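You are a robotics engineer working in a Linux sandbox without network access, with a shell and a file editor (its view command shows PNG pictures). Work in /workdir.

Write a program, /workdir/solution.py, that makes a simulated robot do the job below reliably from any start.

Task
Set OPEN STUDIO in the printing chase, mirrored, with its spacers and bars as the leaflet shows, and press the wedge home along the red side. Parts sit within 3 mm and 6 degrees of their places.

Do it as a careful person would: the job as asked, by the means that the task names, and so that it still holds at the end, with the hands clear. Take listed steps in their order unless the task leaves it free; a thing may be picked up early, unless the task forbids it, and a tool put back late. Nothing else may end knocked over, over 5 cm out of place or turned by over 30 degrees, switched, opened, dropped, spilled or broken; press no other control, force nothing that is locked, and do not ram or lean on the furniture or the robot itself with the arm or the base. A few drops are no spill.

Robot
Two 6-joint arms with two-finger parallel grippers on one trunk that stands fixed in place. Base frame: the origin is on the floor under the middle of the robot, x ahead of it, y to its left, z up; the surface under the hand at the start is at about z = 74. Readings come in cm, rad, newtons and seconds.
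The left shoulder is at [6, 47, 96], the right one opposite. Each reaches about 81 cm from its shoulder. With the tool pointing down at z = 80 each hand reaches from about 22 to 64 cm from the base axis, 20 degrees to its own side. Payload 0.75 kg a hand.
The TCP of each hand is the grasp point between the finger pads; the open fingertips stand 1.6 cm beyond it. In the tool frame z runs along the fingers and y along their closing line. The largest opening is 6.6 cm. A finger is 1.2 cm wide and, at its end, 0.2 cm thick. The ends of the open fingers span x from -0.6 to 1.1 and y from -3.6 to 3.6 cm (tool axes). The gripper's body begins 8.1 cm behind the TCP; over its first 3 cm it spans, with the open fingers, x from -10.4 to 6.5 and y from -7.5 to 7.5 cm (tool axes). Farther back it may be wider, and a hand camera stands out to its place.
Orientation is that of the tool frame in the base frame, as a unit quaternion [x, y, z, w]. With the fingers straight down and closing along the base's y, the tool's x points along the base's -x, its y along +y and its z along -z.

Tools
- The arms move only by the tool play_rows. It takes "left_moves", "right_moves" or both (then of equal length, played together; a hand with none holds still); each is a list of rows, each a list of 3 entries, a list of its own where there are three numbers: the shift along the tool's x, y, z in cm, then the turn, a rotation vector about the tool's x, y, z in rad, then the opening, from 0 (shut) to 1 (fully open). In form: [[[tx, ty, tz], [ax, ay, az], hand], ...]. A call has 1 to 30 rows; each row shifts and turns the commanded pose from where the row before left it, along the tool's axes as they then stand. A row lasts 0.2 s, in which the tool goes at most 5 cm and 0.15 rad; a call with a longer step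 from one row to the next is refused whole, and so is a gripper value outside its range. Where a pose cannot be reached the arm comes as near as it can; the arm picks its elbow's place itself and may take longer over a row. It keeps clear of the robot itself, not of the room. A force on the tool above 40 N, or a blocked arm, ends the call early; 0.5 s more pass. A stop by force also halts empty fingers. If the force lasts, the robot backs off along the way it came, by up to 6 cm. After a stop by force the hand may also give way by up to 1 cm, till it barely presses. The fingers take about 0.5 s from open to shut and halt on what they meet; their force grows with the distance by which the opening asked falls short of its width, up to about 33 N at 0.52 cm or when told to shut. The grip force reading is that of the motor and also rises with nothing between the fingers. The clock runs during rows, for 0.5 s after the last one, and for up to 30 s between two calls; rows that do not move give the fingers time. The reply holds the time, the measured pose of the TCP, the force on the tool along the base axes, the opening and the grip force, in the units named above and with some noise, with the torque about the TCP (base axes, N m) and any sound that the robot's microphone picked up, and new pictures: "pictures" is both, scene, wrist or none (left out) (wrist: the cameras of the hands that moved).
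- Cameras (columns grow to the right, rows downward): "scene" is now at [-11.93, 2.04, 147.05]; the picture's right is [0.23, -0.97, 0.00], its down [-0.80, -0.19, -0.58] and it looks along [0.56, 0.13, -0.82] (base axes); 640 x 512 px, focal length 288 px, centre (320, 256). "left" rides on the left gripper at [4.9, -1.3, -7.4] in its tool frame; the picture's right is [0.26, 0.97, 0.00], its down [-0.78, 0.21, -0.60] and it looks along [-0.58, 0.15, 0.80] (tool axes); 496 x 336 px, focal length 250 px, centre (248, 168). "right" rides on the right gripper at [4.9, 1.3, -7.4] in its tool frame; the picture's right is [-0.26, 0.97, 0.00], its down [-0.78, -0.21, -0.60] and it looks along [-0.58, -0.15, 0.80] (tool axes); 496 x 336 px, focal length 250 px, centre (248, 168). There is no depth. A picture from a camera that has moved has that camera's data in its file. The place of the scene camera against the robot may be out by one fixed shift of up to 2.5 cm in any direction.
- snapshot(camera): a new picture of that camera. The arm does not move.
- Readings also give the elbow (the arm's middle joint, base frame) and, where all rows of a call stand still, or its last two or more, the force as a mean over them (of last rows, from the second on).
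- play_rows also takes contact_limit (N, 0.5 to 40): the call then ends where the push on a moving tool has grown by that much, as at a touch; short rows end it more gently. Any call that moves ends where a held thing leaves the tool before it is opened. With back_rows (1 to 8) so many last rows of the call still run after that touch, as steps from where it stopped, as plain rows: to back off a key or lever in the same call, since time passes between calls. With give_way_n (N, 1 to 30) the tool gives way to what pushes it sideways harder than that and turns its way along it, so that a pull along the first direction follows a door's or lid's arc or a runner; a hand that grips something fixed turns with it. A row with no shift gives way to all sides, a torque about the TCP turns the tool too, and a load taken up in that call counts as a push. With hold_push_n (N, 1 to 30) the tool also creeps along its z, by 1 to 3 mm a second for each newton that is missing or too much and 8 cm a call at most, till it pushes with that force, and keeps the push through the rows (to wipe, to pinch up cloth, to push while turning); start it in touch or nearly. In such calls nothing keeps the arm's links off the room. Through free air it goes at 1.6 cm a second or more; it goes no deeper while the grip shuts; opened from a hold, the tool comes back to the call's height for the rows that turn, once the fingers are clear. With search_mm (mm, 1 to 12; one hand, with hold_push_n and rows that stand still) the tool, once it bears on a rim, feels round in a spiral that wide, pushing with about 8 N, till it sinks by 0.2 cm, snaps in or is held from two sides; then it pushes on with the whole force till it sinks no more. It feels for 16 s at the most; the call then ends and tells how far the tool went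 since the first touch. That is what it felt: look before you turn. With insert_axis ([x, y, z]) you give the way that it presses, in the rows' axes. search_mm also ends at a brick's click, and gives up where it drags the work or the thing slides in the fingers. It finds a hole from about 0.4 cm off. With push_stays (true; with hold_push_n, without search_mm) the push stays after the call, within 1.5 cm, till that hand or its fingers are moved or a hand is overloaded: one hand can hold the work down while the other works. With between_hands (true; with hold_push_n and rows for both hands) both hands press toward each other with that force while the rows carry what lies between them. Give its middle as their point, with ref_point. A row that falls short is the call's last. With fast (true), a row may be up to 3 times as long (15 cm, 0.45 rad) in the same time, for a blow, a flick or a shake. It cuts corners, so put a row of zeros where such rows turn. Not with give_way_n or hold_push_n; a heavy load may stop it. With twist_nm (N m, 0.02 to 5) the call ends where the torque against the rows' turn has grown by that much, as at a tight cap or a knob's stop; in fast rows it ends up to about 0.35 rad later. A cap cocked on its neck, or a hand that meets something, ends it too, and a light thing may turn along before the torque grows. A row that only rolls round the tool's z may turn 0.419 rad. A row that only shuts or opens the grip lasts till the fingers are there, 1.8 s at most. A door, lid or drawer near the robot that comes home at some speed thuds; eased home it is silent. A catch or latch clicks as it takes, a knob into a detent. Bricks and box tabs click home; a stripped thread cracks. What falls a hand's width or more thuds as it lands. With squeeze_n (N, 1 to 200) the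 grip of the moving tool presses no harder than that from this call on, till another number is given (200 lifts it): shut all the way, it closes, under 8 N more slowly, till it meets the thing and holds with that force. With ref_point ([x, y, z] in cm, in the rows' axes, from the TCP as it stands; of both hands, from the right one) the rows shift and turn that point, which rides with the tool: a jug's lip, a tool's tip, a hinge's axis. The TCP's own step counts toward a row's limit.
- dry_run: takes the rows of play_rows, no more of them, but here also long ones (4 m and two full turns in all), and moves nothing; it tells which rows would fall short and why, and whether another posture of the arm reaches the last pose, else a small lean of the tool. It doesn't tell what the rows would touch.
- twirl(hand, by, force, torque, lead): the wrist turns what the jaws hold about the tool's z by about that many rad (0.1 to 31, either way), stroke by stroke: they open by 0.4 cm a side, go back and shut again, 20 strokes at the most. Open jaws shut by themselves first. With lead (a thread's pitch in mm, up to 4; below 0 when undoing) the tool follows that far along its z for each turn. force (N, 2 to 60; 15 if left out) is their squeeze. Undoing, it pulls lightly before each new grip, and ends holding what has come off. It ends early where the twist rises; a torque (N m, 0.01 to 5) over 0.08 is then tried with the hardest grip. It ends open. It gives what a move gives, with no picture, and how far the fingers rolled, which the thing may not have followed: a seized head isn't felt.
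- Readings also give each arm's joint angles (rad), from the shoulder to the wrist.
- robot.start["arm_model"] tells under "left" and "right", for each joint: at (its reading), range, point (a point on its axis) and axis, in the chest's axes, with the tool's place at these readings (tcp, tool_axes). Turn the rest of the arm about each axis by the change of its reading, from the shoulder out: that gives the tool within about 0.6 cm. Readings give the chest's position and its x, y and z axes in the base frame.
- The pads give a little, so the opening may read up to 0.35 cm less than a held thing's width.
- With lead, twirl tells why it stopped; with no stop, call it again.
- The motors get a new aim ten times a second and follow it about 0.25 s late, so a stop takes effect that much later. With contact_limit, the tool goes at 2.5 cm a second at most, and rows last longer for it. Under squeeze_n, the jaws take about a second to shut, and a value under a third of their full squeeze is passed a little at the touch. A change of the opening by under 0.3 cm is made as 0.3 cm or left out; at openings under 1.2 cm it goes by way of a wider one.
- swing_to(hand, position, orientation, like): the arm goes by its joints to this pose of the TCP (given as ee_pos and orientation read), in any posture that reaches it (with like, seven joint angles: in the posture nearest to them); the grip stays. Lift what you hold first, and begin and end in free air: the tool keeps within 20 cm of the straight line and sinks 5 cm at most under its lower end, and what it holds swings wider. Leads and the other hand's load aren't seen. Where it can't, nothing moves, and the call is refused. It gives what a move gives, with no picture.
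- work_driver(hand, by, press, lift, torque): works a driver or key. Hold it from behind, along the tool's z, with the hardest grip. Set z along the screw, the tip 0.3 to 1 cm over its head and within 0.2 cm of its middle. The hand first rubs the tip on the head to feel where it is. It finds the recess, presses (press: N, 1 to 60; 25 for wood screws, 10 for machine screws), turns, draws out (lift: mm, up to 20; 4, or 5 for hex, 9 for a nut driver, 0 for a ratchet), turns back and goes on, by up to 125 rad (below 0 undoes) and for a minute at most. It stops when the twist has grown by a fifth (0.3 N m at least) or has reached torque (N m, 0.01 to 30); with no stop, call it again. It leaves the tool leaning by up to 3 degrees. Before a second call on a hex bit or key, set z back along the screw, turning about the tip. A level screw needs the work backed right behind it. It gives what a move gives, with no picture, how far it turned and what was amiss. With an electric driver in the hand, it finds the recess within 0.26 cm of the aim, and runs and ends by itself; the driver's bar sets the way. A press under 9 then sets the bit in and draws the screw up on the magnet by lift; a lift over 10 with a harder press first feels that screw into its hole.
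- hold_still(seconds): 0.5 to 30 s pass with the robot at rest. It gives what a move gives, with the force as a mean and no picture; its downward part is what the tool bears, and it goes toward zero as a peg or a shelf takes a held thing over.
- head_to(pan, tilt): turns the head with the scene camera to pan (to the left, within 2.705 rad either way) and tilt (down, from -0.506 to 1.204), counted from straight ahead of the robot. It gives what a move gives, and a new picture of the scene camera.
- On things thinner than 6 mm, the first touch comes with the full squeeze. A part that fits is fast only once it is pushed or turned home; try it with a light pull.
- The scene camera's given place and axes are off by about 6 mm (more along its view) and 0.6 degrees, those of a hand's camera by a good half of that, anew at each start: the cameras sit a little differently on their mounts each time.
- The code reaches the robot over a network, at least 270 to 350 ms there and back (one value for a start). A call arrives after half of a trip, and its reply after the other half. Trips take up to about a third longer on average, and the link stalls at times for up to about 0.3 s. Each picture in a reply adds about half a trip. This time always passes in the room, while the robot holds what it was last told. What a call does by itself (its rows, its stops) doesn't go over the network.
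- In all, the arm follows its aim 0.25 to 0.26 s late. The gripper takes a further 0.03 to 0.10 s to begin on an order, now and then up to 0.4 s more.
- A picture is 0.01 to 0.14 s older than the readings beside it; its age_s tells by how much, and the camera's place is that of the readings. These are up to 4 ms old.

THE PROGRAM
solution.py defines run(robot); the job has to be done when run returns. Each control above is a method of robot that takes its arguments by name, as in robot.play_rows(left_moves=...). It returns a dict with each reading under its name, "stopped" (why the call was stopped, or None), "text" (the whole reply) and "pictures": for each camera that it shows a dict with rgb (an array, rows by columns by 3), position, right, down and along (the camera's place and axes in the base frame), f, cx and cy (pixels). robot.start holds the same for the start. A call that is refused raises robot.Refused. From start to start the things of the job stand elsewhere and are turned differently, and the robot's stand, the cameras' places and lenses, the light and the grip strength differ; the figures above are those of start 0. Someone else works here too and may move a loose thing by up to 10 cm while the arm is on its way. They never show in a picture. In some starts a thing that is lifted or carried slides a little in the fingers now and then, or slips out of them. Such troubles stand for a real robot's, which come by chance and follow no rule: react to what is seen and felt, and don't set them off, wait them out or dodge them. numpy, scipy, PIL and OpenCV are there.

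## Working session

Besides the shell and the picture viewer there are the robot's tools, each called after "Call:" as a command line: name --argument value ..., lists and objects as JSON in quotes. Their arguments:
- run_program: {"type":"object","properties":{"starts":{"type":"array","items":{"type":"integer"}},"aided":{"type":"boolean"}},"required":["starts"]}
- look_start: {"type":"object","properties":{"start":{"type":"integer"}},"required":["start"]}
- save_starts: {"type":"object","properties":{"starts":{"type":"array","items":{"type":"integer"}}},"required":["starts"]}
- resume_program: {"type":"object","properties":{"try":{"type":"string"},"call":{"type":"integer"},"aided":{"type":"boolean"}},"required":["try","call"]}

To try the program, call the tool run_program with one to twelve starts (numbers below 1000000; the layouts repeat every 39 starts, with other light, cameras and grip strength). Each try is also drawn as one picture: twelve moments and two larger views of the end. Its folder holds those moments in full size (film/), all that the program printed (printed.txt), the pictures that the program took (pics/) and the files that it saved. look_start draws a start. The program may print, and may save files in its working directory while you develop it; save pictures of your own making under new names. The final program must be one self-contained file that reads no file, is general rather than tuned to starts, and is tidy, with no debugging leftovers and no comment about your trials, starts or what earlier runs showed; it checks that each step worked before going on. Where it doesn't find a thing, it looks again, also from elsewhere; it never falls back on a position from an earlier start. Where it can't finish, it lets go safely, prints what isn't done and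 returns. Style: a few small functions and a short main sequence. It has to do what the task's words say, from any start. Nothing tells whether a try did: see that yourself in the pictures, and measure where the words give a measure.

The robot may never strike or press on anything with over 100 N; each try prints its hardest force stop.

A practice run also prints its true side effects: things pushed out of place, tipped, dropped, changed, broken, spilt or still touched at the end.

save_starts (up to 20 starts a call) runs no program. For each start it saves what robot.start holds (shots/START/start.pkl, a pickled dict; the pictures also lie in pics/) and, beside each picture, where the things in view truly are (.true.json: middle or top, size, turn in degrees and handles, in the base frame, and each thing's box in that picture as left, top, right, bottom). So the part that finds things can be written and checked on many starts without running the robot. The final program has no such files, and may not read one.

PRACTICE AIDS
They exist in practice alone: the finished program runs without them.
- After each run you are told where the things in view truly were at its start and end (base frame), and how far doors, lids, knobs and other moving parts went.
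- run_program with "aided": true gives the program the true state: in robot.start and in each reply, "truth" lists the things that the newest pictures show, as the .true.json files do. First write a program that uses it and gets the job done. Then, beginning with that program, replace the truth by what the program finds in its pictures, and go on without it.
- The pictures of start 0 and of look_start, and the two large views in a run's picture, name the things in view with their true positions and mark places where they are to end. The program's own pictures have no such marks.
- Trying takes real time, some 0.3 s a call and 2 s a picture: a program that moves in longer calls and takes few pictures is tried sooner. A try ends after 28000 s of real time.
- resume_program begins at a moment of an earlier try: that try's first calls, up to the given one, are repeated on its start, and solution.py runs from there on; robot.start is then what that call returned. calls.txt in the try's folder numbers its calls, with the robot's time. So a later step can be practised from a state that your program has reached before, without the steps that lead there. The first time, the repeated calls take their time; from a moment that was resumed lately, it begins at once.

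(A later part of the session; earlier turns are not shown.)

View /workdir/v/a.png

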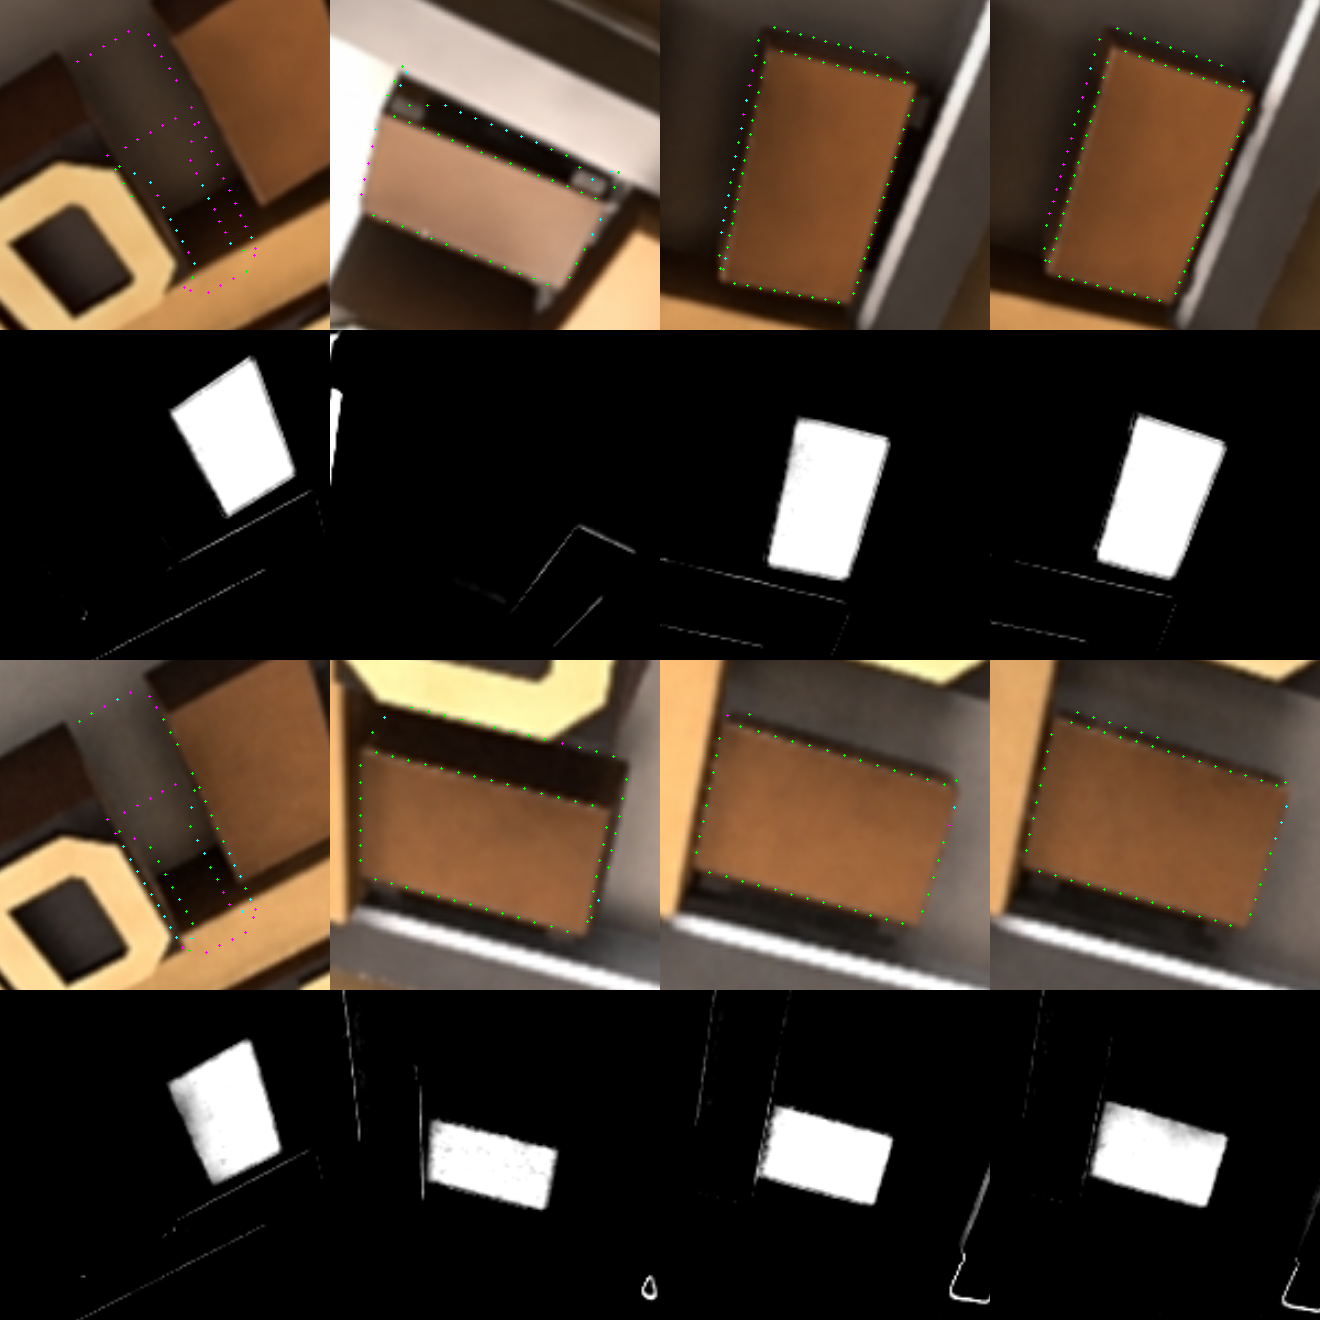

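```bash
cd /workdir && sed -n 213,357p src/p3_vision.py
```

```text
def glyph_likeness(picture, shape, pose, others=()):
    """Correlation of a letter's face with the picture; None if too little of the face shows."""
    rows, columns = shape.glyph.shape
    cells = grid(np.arange(rows) - (rows - 1) / 2, np.arange(columns) - (columns - 1) / 2)[:, ::-1] * PIXEL
    points, sight = apply(pose, np.c_[cells, np.full(len(cells), FACE)]), picture.eye - pose[:3, 3]
    seen = picture.sees(points, Solids(others))
    if seen.mean() < 0.55 or sight @ pose[:3, 2] < 0.4 * norm(sight):
        return None
    shades = picture.sample(picture.image, picture.project(points[seen]))[:, 0]
    return np.corrcoef(shades + RANDOM.normal(0, 2, len(shades)), shape.glyph.ravel()[seen])[0, 1]


def colour_likeness(picture, shape, pose, others=()):
    """How much of its colour a thing's visible surface has; fairly much if too little of it shows."""
    steps = (-0.7, -0.35, 0, 0.35, 0.7)
    faces = np.vstack([np.roll(grid(steps, steps, (-1, 1)), k, 1) for k in range(3)])
    colour = {"light": "dark", "frame": "red"}.get(shape.colour_at(pose), shape.colour_at(pose))
    if colour in LIT:
        faces = faces[np.trunc(faces) @ pose[2, :3] > 0.5]
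    if shape.colour == "frame":
        faces = grid(steps, (-0.92,), (1,))
    points = apply(pose, faces[(faces[:, 2] < 1) | (shape.glyph is None)] * shape.half)
    points = points[picture.sees(points, Solids(list(others) + [(shape, pose)]))]
    if len(points) < 3 or colour == "paper":
        return 0.7
    return min(picture.sample(picture.colours[colour], picture.project(points)).mean() / 0.45, 1)


def belief(picture, shape, match, others):
    """How well a match is borne out by the edges, the glyph and the colour together, from 0 to 1."""
    outline = outline_points(picture, shape, match.pose, list(others))
    if match.count < 12 or len(outline[0]) < 4:
        return 0.0
    likeness = None if shape.glyph is None else glyph_likeness(picture, shape, match.pose, others)
    if likeness is not None:
        return min(match.score + 0.15, 2 * likeness - 0.85)
    contrast = min(outline_rating(picture, shape, match.pose[None], *outline, 1)[0] / 0.75, 1)
    colour = colour_likeness(picture, shape, match.pose, others)
    return min((match.score + contrast) * (colour + 1) / 4, 0.6 + match.count / 80)


# ---------------------------------------------------------------- spotting things anywhere in a picture

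def top_views(picture, layer, centre, reach, cell, angles):
    """A level square round the centre as seen from above, turned by each angle, with its frame."""
    size = int(2 * reach / cell)
    camera = np.array([[picture.focal, 0, picture.centre[0]], [0, picture.focal, picture.centre[1]], Z])
    for angle in angles:
        frame = shift(centre) @ turn(Z, angle) @ shift(-reach, -reach, 0)
        warp = camera @ (inv(picture.pose) @ frame)[:3, [0, 1, 3]] * (cell, cell, 1)
        yield frame, cv2.warpPerspective(layer, warp, (size, size), flags=cv2.INTER_LINEAR | cv2.WARP_INVERSE_MAP)


def peaks(rating, least, count=12):
    rows, columns = np.nonzero((rating > least) & (rating == cv2.dilate(rating, np.ones((5, 5)))))
    best = np.argsort(-rating[rows, columns])[:count]
    return zip(rating[rows, columns][best], np.c_[columns, rows][best])


def best_apart(spots, apart, count):
    """The best of the spots (rating, kind, pose), no two of them close together."""
    kept = []
    for spot in sorted(spots, key=lambda spot: -spot[0]):
        if len(kept) < count and all(norm(spot[2][:2, 3] - other[2][:2, 3]) > apart for other in kept):
            kept.append(spot)
    return kept


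def spot_letters(picture, centre, reach):
    """Likely upright letters, by the correlation of their faces with top views."""
    spots, layer = [], np.dstack([picture.image[..., 0], picture.colours["dark"] * picture.clear, picture.clear])
    level = (*centre[:2], TABLE + MAT_HEIGHT / 2 + 2 * FACE)
    for frame, view in top_views(picture, layer, level, reach, PIXEL, rad(np.arange(0, 180, 10))):
        dark, clear = (cv2.blur(view[..., k], (15, 21), anchor=(0, 0)) for k in (1, 2))
        shades, gate = view[..., 0].copy(), (dark > 0.08) & (dark < 0.8) & (clear > 0.85)
        for kind in LETTER_WIDTH:
            glyph = SHAPES[kind].glyph
            for flip in range(2 // len(SHAPES[kind].alike)):
                rating = cv2.matchTemplate(shades, np.rot90(glyph, 2 * flip).copy(), cv2.TM_CCOEFF_NORMED)
                for value, cell in peaks(rating * gate[:len(rating), :rating.shape[1]], 0.5):
                    middle = (cell + (np.array(glyph.shape[::-1]) - 1) / 2) * PIXEL
                    spots.append((value, kind, frame @ shift(*middle, -FACE) @ turn(Z, np.pi * flip)))
    return best_apart(spots, 1.8, 18)


def spot_boxes(picture, kind, rest, centre, reach):
    """Likely places of a box-like thing that rests in a given way, by the steps in its colour round its top."""
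    shape, spots = SHAPES[kind], []
    half = np.abs(rest[:3, :3]) @ shape.half
    cell, colour = max(0.17, half[:2].max() / 24), shape.colour_at(rest)
    a, b = np.round(half[:2] / cell).astype(int)
    level = (*centre[:2], TABLE + 2 * half[2] + (MAT_HEIGHT / 2 if shape.radius < 8 else 0))
    layer = np.dstack([picture.colours[colour], picture.clear])
    layer = cv2.GaussianBlur(layer, (0, 0), max(0.3, 0.6 * cell * picture.focal / norm(picture.eye - level)))
    slack = np.ones((2 * int((0.35 if colour in LIT else 0.75) / cell) + 1,) * 2)
    for frame, view in top_views(picture, layer, level, reach, cell, rad(np.arange(0, 180, 5 if a + b > 24 else 10))):
        clear, rating = view[..., 1] > 0.9, 0
        for axis, window, offset in ((0, (2 * a - 1, 1), b), (1, (1, 2 * b - 1), a)):
            for sign in (1, -1):
                steps = np.where(clear, np.tanh(sign * np.gradient(view[..., 0], axis=axis) / 0.18), 0.2)
                rating += np.roll(cv2.dilate(cv2.blur(steps, window), slack), sign * offset, axis) / 4
        filling = cv2.blur(np.where(clear, view[..., 0], 0.25), (2 * a - 1, 2 * b - 1))
        rating = cv2.GaussianBlur(np.float32(rating * np.minimum(filling / 0.5, 1)), (0, 0), len(slack) / 3)
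        spots += [(value, kind, frame @ shift(*(spot * cell), -half[2]) @ rest) for value, spot in peaks(rating, 0.25)]
    return best_apart(spots, 1.0, 3 if shape.radius > 8 else 6)


def spotting_spread(picture, shape, pose):
    """Covariance of a pose that comes from a top view: sure across the line of sight only."""
    sight, spread = pose[:3, 3] - picture.eye, np.zeros((6, 6))
    loose = 0.3 if shape.colour == "grey" else 1
    spread[:3, :3] = np.diag([1, 1, loose ** 4]) * (0.1 + 0.045 * shape.radius) ** 2
    spread[:3, :3] += np.outer(sight, sight) * (0.025 * loose) ** 2
    angles = np.minimum(0.5 / np.maximum(np.roll(shape.half, 1), np.roll(shape.half, 2)), 0.2)
    squeeze = np.diag([loose, loose, 0.6]) @ pose[:3, :3] * angles
    spread[3:, 3:] = squeeze @ squeeze.T
    return spread


def readings(kind, pose):
    """The kinds and poses that a thing could be mistaken for."""
    shape = SHAPES[kind]
    if shape.glyph is not None and pose[2, 2] > 0.7:
        return [(other, pose @ flip) for other in LETTER_WIDTH
                for flip in (UPRIGHT, HALF_TURN)[:2 // len(SHAPES[other].alike)]]
    if kind == "wedge" and abs(pose[2, 2]) > 0.7:
        return [(kind, pose), (kind, pose @ turn(X, np.pi))]
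    if kind in ("chase", "wedge") or shape.glyph is not None:
        return [(kind, pose), (kind, pose @ turn(np.eye(3)[np.abs(pose[2, :3]).argmax()], np.pi))]
    return [(kind, pose)]


def recognise(picture, kind, pose, others, search=True):
    """Fit the likeliest readings of a spot; gives the belief, kind and match of the best one."""
    shape, results = SHAPES[kind], []
    spread = spotting_spread(picture, shape, pose)
    if search:
        pose = fit(picture, shape, pose, spread, others).pose
    choices = readings(kind, pose)
    if len(choices) > 2:
        choices.sort(key=lambda choice: -(glyph_likeness(picture, SHAPES[choice[0]], choice[1], others) or 0))
    for kind, pose in choices[:3]:
        match = fit(picture, SHAPES[kind], pose, spread, others, search=kind == "chase")
        results.append((belief(picture, SHAPES[kind], match, others), kind, match))
    return max(results, key=lambda result: result[0])
```

```bash
cd /workdir && ls && wc src/*.py && cat src/p8_work.py
```

```text
an1.py
an10.py
an11.py
an12.py
an13.py
an14.py
an15.py
an16.py
an2.py
an20.py
an21.py
an22.py
an23.py
an24.py
an25.py
an3.py
an30.py
an31.py
an32.py
an33.py
an34.py
an35.py
an36.py
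an37.py
an38.py
an39.py
an4.py
an40.py
an41.py
an42.py
an43.py
an44.py
an45.py
an46.py
an47.py
an48.py
an49.py
an5.py
an50.py
an51.py
an52.py
an6.py
an7.py
an8.py
an9.py
build.py
calls.py
camerr.py
e10.py
e11.py
e12.py
e2.py
e3.py
e4.py
e5.py
e6.py
e7.py
e8.py
e9.py
e_old.py
e_tmp.py
ed.py
finds.pkl
finger.pkl
finger2.pkl
kin0.py
loads.pkl
mont.py
montage.py
o1.txt
o2.txt
off.py
pics
replay.py
resume.py
runs
shots
show.py
solution.py
src
start0
tab.py
v
vis0.py
xlib.py
    90    413   5818 src/dev.py
   136    676   4894 src/p1_geom.py
   181   1412   9580 src/p2_shapes.py
   357   2553  19921 src/p3_vision.py
   351   2453  19906 src/p4_world.py
   334   2097  18300 src/p5_hand.py
   107    739   5710 src/p6_survey.py
   244   1749  13081 src/p7_plan.py
   463   2461  19918 src/p8_work.py
  2263  14553 117128 total


# ---------------------------------------------------------------- picking up and putting down

PRESS = 0.25                # how far a part is sent beyond what it is to touch
BAR_GAP = 1.25              # room for a finger between a bar that is let go and its row


def pick(move, thing, squeeze=200):
    """Look at a thing from just over its grip, then take it."""
    hand, world = move.hand, move.hand.world
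    hand.opening = OPENING
    for _ in range(2):
        planned = thing.pose
        hand.travel(approach(thing.pose, move.grip, [HOVER])[0])
        hand.see()
        if thing.seen < world.count or thing not in world.things:
            thing.misses = max(thing.misses, 1)
            raise Trouble(f"the {thing.kind} is not where it was")
        change = twist_between(planned, thing.pose)
        if norm(change[3:]) > 0.4 or not hand.reaches(thing.pose @ move.grip):
            raise Trouble(f"the {thing.kind} lies otherwise than it seemed")
        if norm(change[:3]) < 1:
            break
    tightness, hand.opening = way_in(hand, thing, move.grip, move.width)
    if tightness >= NEVER:
        raise Trouble(f"no room for the fingers beside the {thing.kind}")
    hover, *way = approach(thing.pose, move.grip, (HOVER, 1.5, 0))
    try:
        for pose in way:
            hand.settle(pose, 0.12)
        hand.take(thing, move.width, squeeze)
    except Trouble:
        hand.line(hover)
        raise


def check_load(hand):
    """Take a picture and make sure that the thing is still in the fingers."""
    hand.see()
    if abs(hand.width - hand.held_width) > 0.4 or hand.held.seen < hand.world.count:
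        raise Trouble(f"the {hand.held.kind} does not sit in the fingers as it should")


def withdraw(hand):
    """Rise from what the fingers have let go or pushed, and look at it."""
    hand.rise(HOVER)
    hand.opening = OPENING
    hand.rise(2.5)
    return hand.see()


def put_down(hand, target):
    """Carry the held thing to a pose on the table, let go and look at it."""
    thing, planned = hand.held, hand.grasp
    hand.travel(shift(HOVER * Z) @ target @ inv(planned))
    hand.see()
    pose = target @ inv(hand.grasp)
    if not (hand.reaches(pose) and hand.clearance(pose[None], hand_balls(OPENING))[0] > 0):
        pose = target @ inv(planned)
        pose[2, 3] += TABLE + 0.1 + thing.shape.height(pose @ hand.grasp) - (pose @ hand.grasp)[2, 3]
    hand.line(shift(0.6 * Z) @ pose)
    hand.line(pose, learn=False)
    hand.release(1.0)
    withdraw(hand)


def stow(hand):
    """Put the held thing down on the nearest free place, the way up that suits the grip."""
    thing = hand.held
    level = levelled(DOWN @ hand.grasp)
    spots = free_spots(hand.world, thing, shift(-level[:3, 3]) @ level)
    spots[:, 2, 3] += 0.1
    poses = spots @ inv(hand.grasp)
    costs = reach_cost(hand, poses) + 0.05 * norm(spots[:, :3, 3] - thing.position, axis=1)
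    for k in np.argsort(costs)[:(costs < NEVER).sum()]:
        if hand.clearance(poses[k][None], hand_balls(round(hand.held_width + 1.2, 1)))[0] > 0.1:
            return put_down(hand, spots[k])
    raise Trouble(f"no free place for the {thing.kind}")


def restage(world, thing):
    """Move a thing to where it is easier to take to its seat."""
    move = plan_staging(world, thing, work_place(world) @ dict(layout())[thing.kind])
    note("!stage", thing, thing.pose, move.hand, move.cost, move.target)
    if move.cost >= NEVER:
        return drag(world, thing)
    move.hand.make_way()
    pick(move, thing)
    move.hand.rise(HOVER)
    put_down(move.hand, move.target)
    thing.staged = True


def gauge(world, spacer):
    """Feel how wide a spacer is, for it looks the same when it lies on its side."""
    grips, widths, costs = grip_choices(spacer.kind, spacer.pose)
    move = cheapest(world, spacer, (grips, widths, costs + NEVER * (widths > 2)), lambda *_: (0, None))
    if move.cost > 4:
        return restage(world, spacer)
    move.hand.make_way()
    pick(move, spacer, squeeze=10)
    note("!gauge", spacer, move.hand.width, move.width)
    if (move.hand.width > 1.71) != (move.width > 1.75):
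        spacer.pose = spacer.pose @ turn(Y, np.pi / 2)
    move.hand.release(1)
    move.hand.rise(HOVER)
    spacer.gauged = True


def hand_over(world, wedge, seat):
    """Pass a lying wedge to the other hand, which takes it by its top; gives that hand's move to the seat."""
    move = plan_handover(world, wedge, seat)
    note("!handover", wedge.pose, move.hand, move.cost, move.grip, move.target)
    if move.cost >= NEVER:
        restage(world, wedge)
        raise Trouble("the wedge lay too awkwardly to be passed on")
    giver = move.hand
    giver.make_way()
    pick(move, wedge)
    giver.rise(HOVER)
    giver.travel(move.target @ inv(giver.grasp))
    check_load(giver)
    wedge.held = False
    world.reset(wedge, wedge.pose, TUMBLED * (1.5, 1.5, 2, 0.5, 0.5, 0.5))
    move = plan_seating(world, wedge, seat)
    note("!taking", wedge.pose, move.hand, move.cost, move.grip)
    if move.cost >= NEVER:
        raise Trouble("the other hand cannot take the wedge")
    move.hand.out = True
    pick(move, wedge)
    giver.release(1.5)
    giver.rise(4, -giver.pose[:3, 2])
    giver.park()
    return move


def recover(world):
    """Get the hands free and empty, should a step have gone wrong."""
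    for hand in world.hands:
        if hand.held and hand.width < hand.held_width - 0.4:
            thing = hand.held
            note("!dropped", thing, thing.pose)
            hand.release(1)
            thing.misses, thing.gauged = 1, False
        if hand.out and hand.pose[2, 3] < TABLE + 5:
            hand.rise(HOVER)
    for hand in world.hands:
        if hand.held:
            hand.make_way()
            stow(hand)


def persist(aim, tries, step, world, *arguments):
    """Repeat a step till it tells that its aim is met."""
    cause = "too many steps"
    for _ in range(tries):
        try:
            recover(world)
            if step(world, *arguments):
                return
        except Trouble as trouble:
            note("!trouble", trouble)
            cause = trouble
    raise Trouble(f"could not {aim} ({cause})")


# ---------------------------------------------------------------- pushing with the fingertips

def reach_in(world, path, opening, **manner):
    """Start the fingertips on a path in the chase's frame; gives the hand and its poses from the third on."""
    cost, hand, poses = plan_push(world, np.array(path), opening, **manner)
    if cost > NEVER / 2:
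        raise Trouble("no hand reaches there")
    hand.make_way()
    hand.opening = OPENING
    hand.travel(world.chase.pose @ poses[0])
    hand.see()
    if world.chase.seen < world.count - 1:
        see_chase(world)
        raise Trouble("the chase was out of sight")
    poses = world.chase.pose @ poses
    hand.set_opening(opening)
    hand.settle(poses[1])
    return hand, poses[2:]


def see_chase(world):
    """Look at the chase where it should be, or else search for it."""
    place = world.chase.position
    hand, picture = look(world, place, 22)
    if not (picture and world.shown("chase")):
        find_chase(world, hand or world.hands[0], place)


def in_the_way(world, goal):
    """The loose parts that the chase would run into on its way to a goal."""
    way = twist_between(world.chase.pose, goal)
    lane = Solids([(SHAPES["chase"], nudged(world.chase.pose, way * share)) for share in (0.5, 1)])
    return [thing for thing in world.loose() if lane.distance(apply(thing.pose, thing.shape.corners)).min() < 1.5]


def slide(hand, end, goal):
    """Move the chase to a goal with a hand that has to go to a pose for that, and ease off."""
    hand.shove(end)
    hand.world.slide_chase(shift((hand.pose[:3, 3] - end[:3, 3]) * (1, 1, 0)) @ goal, 0.7)
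    hand.ease(0 * Z)


def draw_chase(world):
    """Take the empty chase by its red wall and draw it to the work place; True once it is there."""
    see_chase(world)
    goal, wall = work_place(world), shift(0, -INNER[1] - 0.6, FLOOR + 0.35)
    note("!chase", world.chase.pose, goal)
    if norm(twist_between(world.chase.pose, goal) * (1, 0.4, 0, 0, 0, 10)) < 1.4:
        return True
    if obstacles := in_the_way(world, goal):
        return restage(world, obstacles[0])
    path = [shift(5 * Z) @ wall, shift(1.5 * Z) @ wall, wall, inv(world.chase.pose) @ goal @ wall]
    hand, (grip, end) = reach_in(world, path, 3.4, steady=True)
    hand.settle(grip, 0.2)
    hand.set_opening(0, squeeze_n=200)
    if hand.width > 0.7:
        slide(hand, end, goal)
    hand.set_opening(3.4)
    hand.rise(5)
    return False


def push_chase(world):
    """Push the chase back to where it stood, with two fingertips on its red wall; True once it is there."""
    see_chase(world)
    goal, wall = shift(-0.5 * X) @ world.home, shift(0, -INNER[1] - 1.9, 0.6 - RIM)
    note("!chase", world.chase.pose, goal)
    if world.chase.position[0] > goal[0, 3] - 1.5:
        return True
    if obstacles := in_the_way(world, goal):
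        return restage(world, obstacles[0])
    before, there = wall @ shift(-0.9 * Y), inv(world.chase.pose) @ goal @ wall
    path = [shift(5 * Z) @ before, shift(1.6 * Z) @ before, before, there, there @ shift(2 * Y)]
    hand, (down, end, _) = reach_in(world, path, OPENING, facing=turn(Z, np.pi / 2) @ turn(Y, -0.39))
    hand.line(down)
    slide(hand, end, goal)
    hand.rise(0.9, 0.5 * Z - X)
    hand.rise(5)
    return False


def drag(world, thing):
    """Press the shut fingertips on a thing that cannot be gripped, and slide it to where it has more room."""
    way, top = roomier_place(world, thing), thing.position + thing.shape.height(thing.pose) * Z
    stations = top + np.outer((4, 1, 0), Z)
    path = shift(apply(inv(world.chase.pose), np.r_[stations, [top + way * (1 + 0.7 / norm(way))]]))
    facing = min((turn(Z, angle) for angle in rad([0, 90, 45, 135])),
                 key=lambda facing: plan_push(world, path, 0, facing, True, thing)[0])
    note("!drag", thing, thing.pose, way)
    hand, poses = reach_in(world, path, 0, facing=facing, steady=True, touched=thing)
    for pose in shift(-0.6 * Z) @ poses:
        hand.line(pose, stride=0.4, learn=False)
    world.reset(thing, shift(way) @ thing.pose, TUMBLED * (2, 2, 0.5, 0.5, 0.5, 1.5))
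    withdraw(hand)


def misfit(world, thing, slot):
    """Shift and turn of a part from its slot, in the chase's frame."""
    twists = [twist_between(slot, inv(world.chase.pose) @ pose) for pose in thing.pose @ thing.shape.alike]
    return min(twists, key=lambda twist: norm(twist[3:]))


def sits(world, thing, slot):
    """Whether a part is on the chase's floor and near enough to its slot to be pushed home."""
    limits = {"bar": (0.45, 2.0, 0.3, 0.3, 0.04, 0.12), "wedge": (0.45, 0.6, 0.9, 0.3, 0.05, 0.05)}
    near = np.abs(misfit(world, thing, slot)) < limits.get(thing.kind, (1.2, 0.8, 0.35, 0.2, 0.25, 0.3))
    return near.all() and thing.misses < 2


def check_part(hand, thing):
    """Rise from a part in the chase, and see from there and from the red side how it lies."""
    first = withdraw(hand)
    _, second = look(hand.world, thing.position, 11 + 1.3 * thing.shape.radius, (-0.8, 0, 1), [hand, hand.other])
    hand.world.examine(thing, first, second or first)


def push_bar(world, bar, slot):
    """Push a bar up against its row with the back of one finger, nearer to the end that lags."""
    off = misfit(world, bar, slot)
    x, home = -np.clip(100 * off[5], -3, 3), slot[1, 3] - bar.shape.half[1]
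    start = home + off[1] + x * off[5] - 0.75
    stations = (start, 5), (start, 1.45), (start + 1.1, 1.35), (start + 0.6, 0.8), (home - 0.1, 0.85), (home - 1, 1)
    hand, poses = reach_in(world, shift([(x, y - 2, FLOOR + z) for y, z in stations]), 4.0)
    for pose in poses:
        hand.line(pose, stride=0.4, learn=False)
    world.slide_chase(world.chase.pose, 0.2)
    world.lodge(bar, slot @ shift(0, -0.1, 0))
    withdraw(hand)
    note("!pushed", bar, misfit(world, bar, slot), bar.seen == world.count, true_misfit(bar.kind, slot))


def press_wedge(world, wedge, slot):
    """Press on the wedge with the shut fingertips, harder and harder, till it snaps home."""
    off = misfit(world, wedge, slot)
    top = (RANDOM.uniform(-3, 3) * wedge.pressed, off[1], wedge.shape.half[2] + max(off[2], 0))
    hand, (touch,) = reach_in(world, slot @ shift(top + np.outer((4, 1, 0), Z)), 0)
    hand.line(touch, learn=False)
    wedge.pressed = True
    for force in (12, 20, 30):
        hand.play([hand.command] * 8, hold_push_n=force)
        note("!press", force, inv(world.chase.pose) @ hand.pose @ inv(FROM_TIPS), hand.reply[hand.name + "_wrist_force"])
        if world.snapped:
            break
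    hand.play([hand.command] * 8, hold_push_n=1)
    world.lodge(wedge, slot @ shift(0, -0.15, 0.05))
    check_part(hand, wedge)
    note("!pressed", misfit(world, wedge, slot), wedge.seen == world.count, true_misfit("wedge", slot))


# ---------------------------------------------------------------- setting the parts

def seat_of(kind, slot):
    """Where in the chase a part is let go."""
    return slot @ shift(0, {"bar": -BAR_GAP, "wedge": -0.15}.get(kind, 0), 0)


def way_to_seat(world, hand, seat, lift):
    """Poses in the chase's frame that bring the held part down beside its seat, then up against its neighbours."""
    half, (x, y, _) = hand.held.shape.half, seat[:3, 3]
    if half[0] > 4:         # a long part goes in one end first
        end = shift(half[0] * hand.side, 0, -half[2])
        tilted, side = seat @ end @ turn(Y, 0.09 * hand.side) @ inv(end), hand.side * X
        return [shift(-0.3 * side + 2.7 * Z) @ tilted, shift(-0.3 * side + 0.5 * Z) @ tilted,
                shift((0.15 + PRESS) * side + 0.5 * Z) @ tilted, shift(0.2 * side + lift * Z) @ seat]
    outlines = [apply(inv(world.chase.pose) @ other.pose, other.shape.corners) for other in world.things if other.placed]
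    edge = min([corners[:, 0].min() for corners in outlines if abs(corners[:, 1].mean() - y) < 1.2], default=INNER[0])
    left = np.clip(edge - half[0] - x, -1.5, 0) - 0.42
    steps = [(left, -0.45, 2.7), (left, -0.45, lift + 0.1), (PRESS, PRESS, lift)]
    if x - half[0] < 1 - INNER[0]:      # the last of a row meets its neighbour while still over the rim
        steps[1:] = (left, -0.45, 1.65), (PRESS, -0.45, 1.55), (PRESS, -0.45, lift), (0, -0.1, lift)
    return list(shift(steps) @ seat)


def line_up(world, move, seat, turned):
    """Hover over a seat and see how the held part sits in the fingers; gives the hand's poses from there on."""
    hand, thing = move.hand, move.hand.held
    for attempt in range(3):
        hover = world.chase.pose @ way_to_seat(world, hand, seat, 0)[0] @ turned @ inv(hand.grasp)
        if attempt and norm(twist_between(hand.pose, hover) * (1, 1, 1, 8, 8, 8)) < 0.8:
            break
        hand.make_way()
        hand.travel(hover)
        check_load(hand)
        if not (attempt or world.shown("chase")):
            see_chase(world)
    to_hand = turned @ inv(hand.grasp)
    lift = lift_needed(hand, thing, world.chase.pose @ seat @ to_hand, move.width)
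    poses = world.chase.pose @ np.array(way_to_seat(world, hand, seat, min(lift, 1))) @ to_hand
    if lift >= NEVER or not hand.reaches(poses).all():
        raise Trouble(f"the {thing.kind} cannot be set with this grip")
    return poses


def seat_part(world, move, seat):
    """Take the held part to its seat, pack it against its neighbours and let go."""
    hand, thing = move.hand, move.hand.held
    poses = line_up(world, move, seat, inv(world.chase.pose @ seat) @ move.target)
    for pose in poses[:2]:
        hand.settle(pose)
    for pose in poses[2:]:
        hand.line(pose, stride=0.4, learn=False)
        note("pushed", inv(world.chase.pose) @ thing.pose, hand.reply[hand.name + "_wrist_force"])
    push = (poses[-1] - poses[-2])[:3, 3] * (1, 1, 0)
    hand.ease(-0.04 * push / norm(push) - 0.12 * Z)
    note("eased", inv(world.chase.pose) @ thing.pose, hand.reply[hand.name + "_wrist_force"])
    hand.release(0.5)
    world.slide_chase(world.chase.pose, 0.1)
    world.lodge(thing, seat @ shift(-0.1 * (thing.shape.radius < 4), -0.05, 0.05))
    check_part(hand, thing)


def fetch(world, kind, slot):
    """Take one step toward having a part of this kind in its slot."""
    seat = seat_of(kind, slot)
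    loose = [thing for thing in world.all(kind) if not thing.placed]
    if not any(thing.sure for thing in loose):
        return search(world, [kind], loose[0].position if loose else world.home[:3, 3])
    strays = [thing for thing in world.loose() if thing.sure and world.in_chase(thing)]
    if strays and (len(strays) > 1 or strays[0].kind != kind):
        return restage(world, max(strays, key=lambda thing: thing.position @ (0, 1, 9)))
    moves = [(plan_seating(world, thing, world.chase.pose @ seat), thing) for thing in strays or loose if thing.sure]
    move, thing = min(moves, key=lambda pair: pair[0].cost)
    if kind == "spacer" and not thing.gauged:
        return gauge(world, thing)
    if kind == "wedge" and not thing.upright:
        move = hand_over(world, thing, world.chase.pose @ seat)
    elif move.cost > (NEVER - 1 if thing.staged else 6):
        return restage(world, thing)
    else:
        move.hand.make_way()
        pick(move, thing)
        move.hand.rise(HOVER)
    world.snapped = False
    seat_part(world, move, seat)
    note("!set", thing, move.hand, move.cost, misfit(world, thing, slot), thing.seen == world.count, true_misfit(kind, slot))
    return world.forme.append(thing)


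def check_row(world):
    """Count a part that does not sit in the row being set as loose again, and those after it too."""
    first = max([number + 1 for number, thing in enumerate(world.forme[:-1]) if thing.kind == "bar"], default=0)
    for number, (thing, (_, slot)) in enumerate(zip(world.forme, layout())):
        note("!earlier" if not sits(world, thing, slot) else "", thing, thing.misses, misfit(world, thing, slot))
        if number >= first and not sits(world, thing, slot):
            for later in world.forme[number:]:
                later.placed = False
            del world.forme[number:]
            return


def set_part(world, number):
    """Work on a part of the forme; True once it sits in its slot, a bar against its row, the wedge home."""
    checkpoint(world)
    if world.snapped and len(world.forme) == len(layout()):
        return True
    check_row(world)
    if len(world.forme) <= number:
        return fetch(world, *layout()[len(world.forme)])
    thing, (kind, slot) = world.forme[number], layout()[number]
    if kind == "bar" and misfit(world, thing, slot)[1] < -0.33:
        return push_bar(world, thing, slot)
    return press_wedge(world, thing, slot) if kind == "wedge" else True


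def withdraw_arms(world):
    """Put down whatever is still held and move both hands clear of the work."""
    recover(world)
    for hand in sorted(world.hands, key=lambda hand: not hand.out):
        hand.park()
    return True


def fill_chase(world):
    if world.home is None:
        persist("find the things", 3, survey, world)
        persist("draw the chase nearer", 12, draw_chase, world)
    for number, (kind, _) in list(enumerate(layout()))[max(len(world.forme) - 1, 0):]:
        persist(f"set the {kind}, part {number + 1} of {len(layout())}", 24, set_part, world, number)


def return_chase(world):
    if world.home is not None:
        persist("push the chase back", 8, push_chase, world)


def clear_hands(world):
    persist("move the hands clear", 3, withdraw_arms, world)


def run(robot, world=None):
    world = world or World(robot)
    for work in (fill_chase, return_chase, clear_hands):
        try:
            work(world)
        except (Trouble, robot.Refused) as trouble:
            print(f"Not done: {trouble}.")
```

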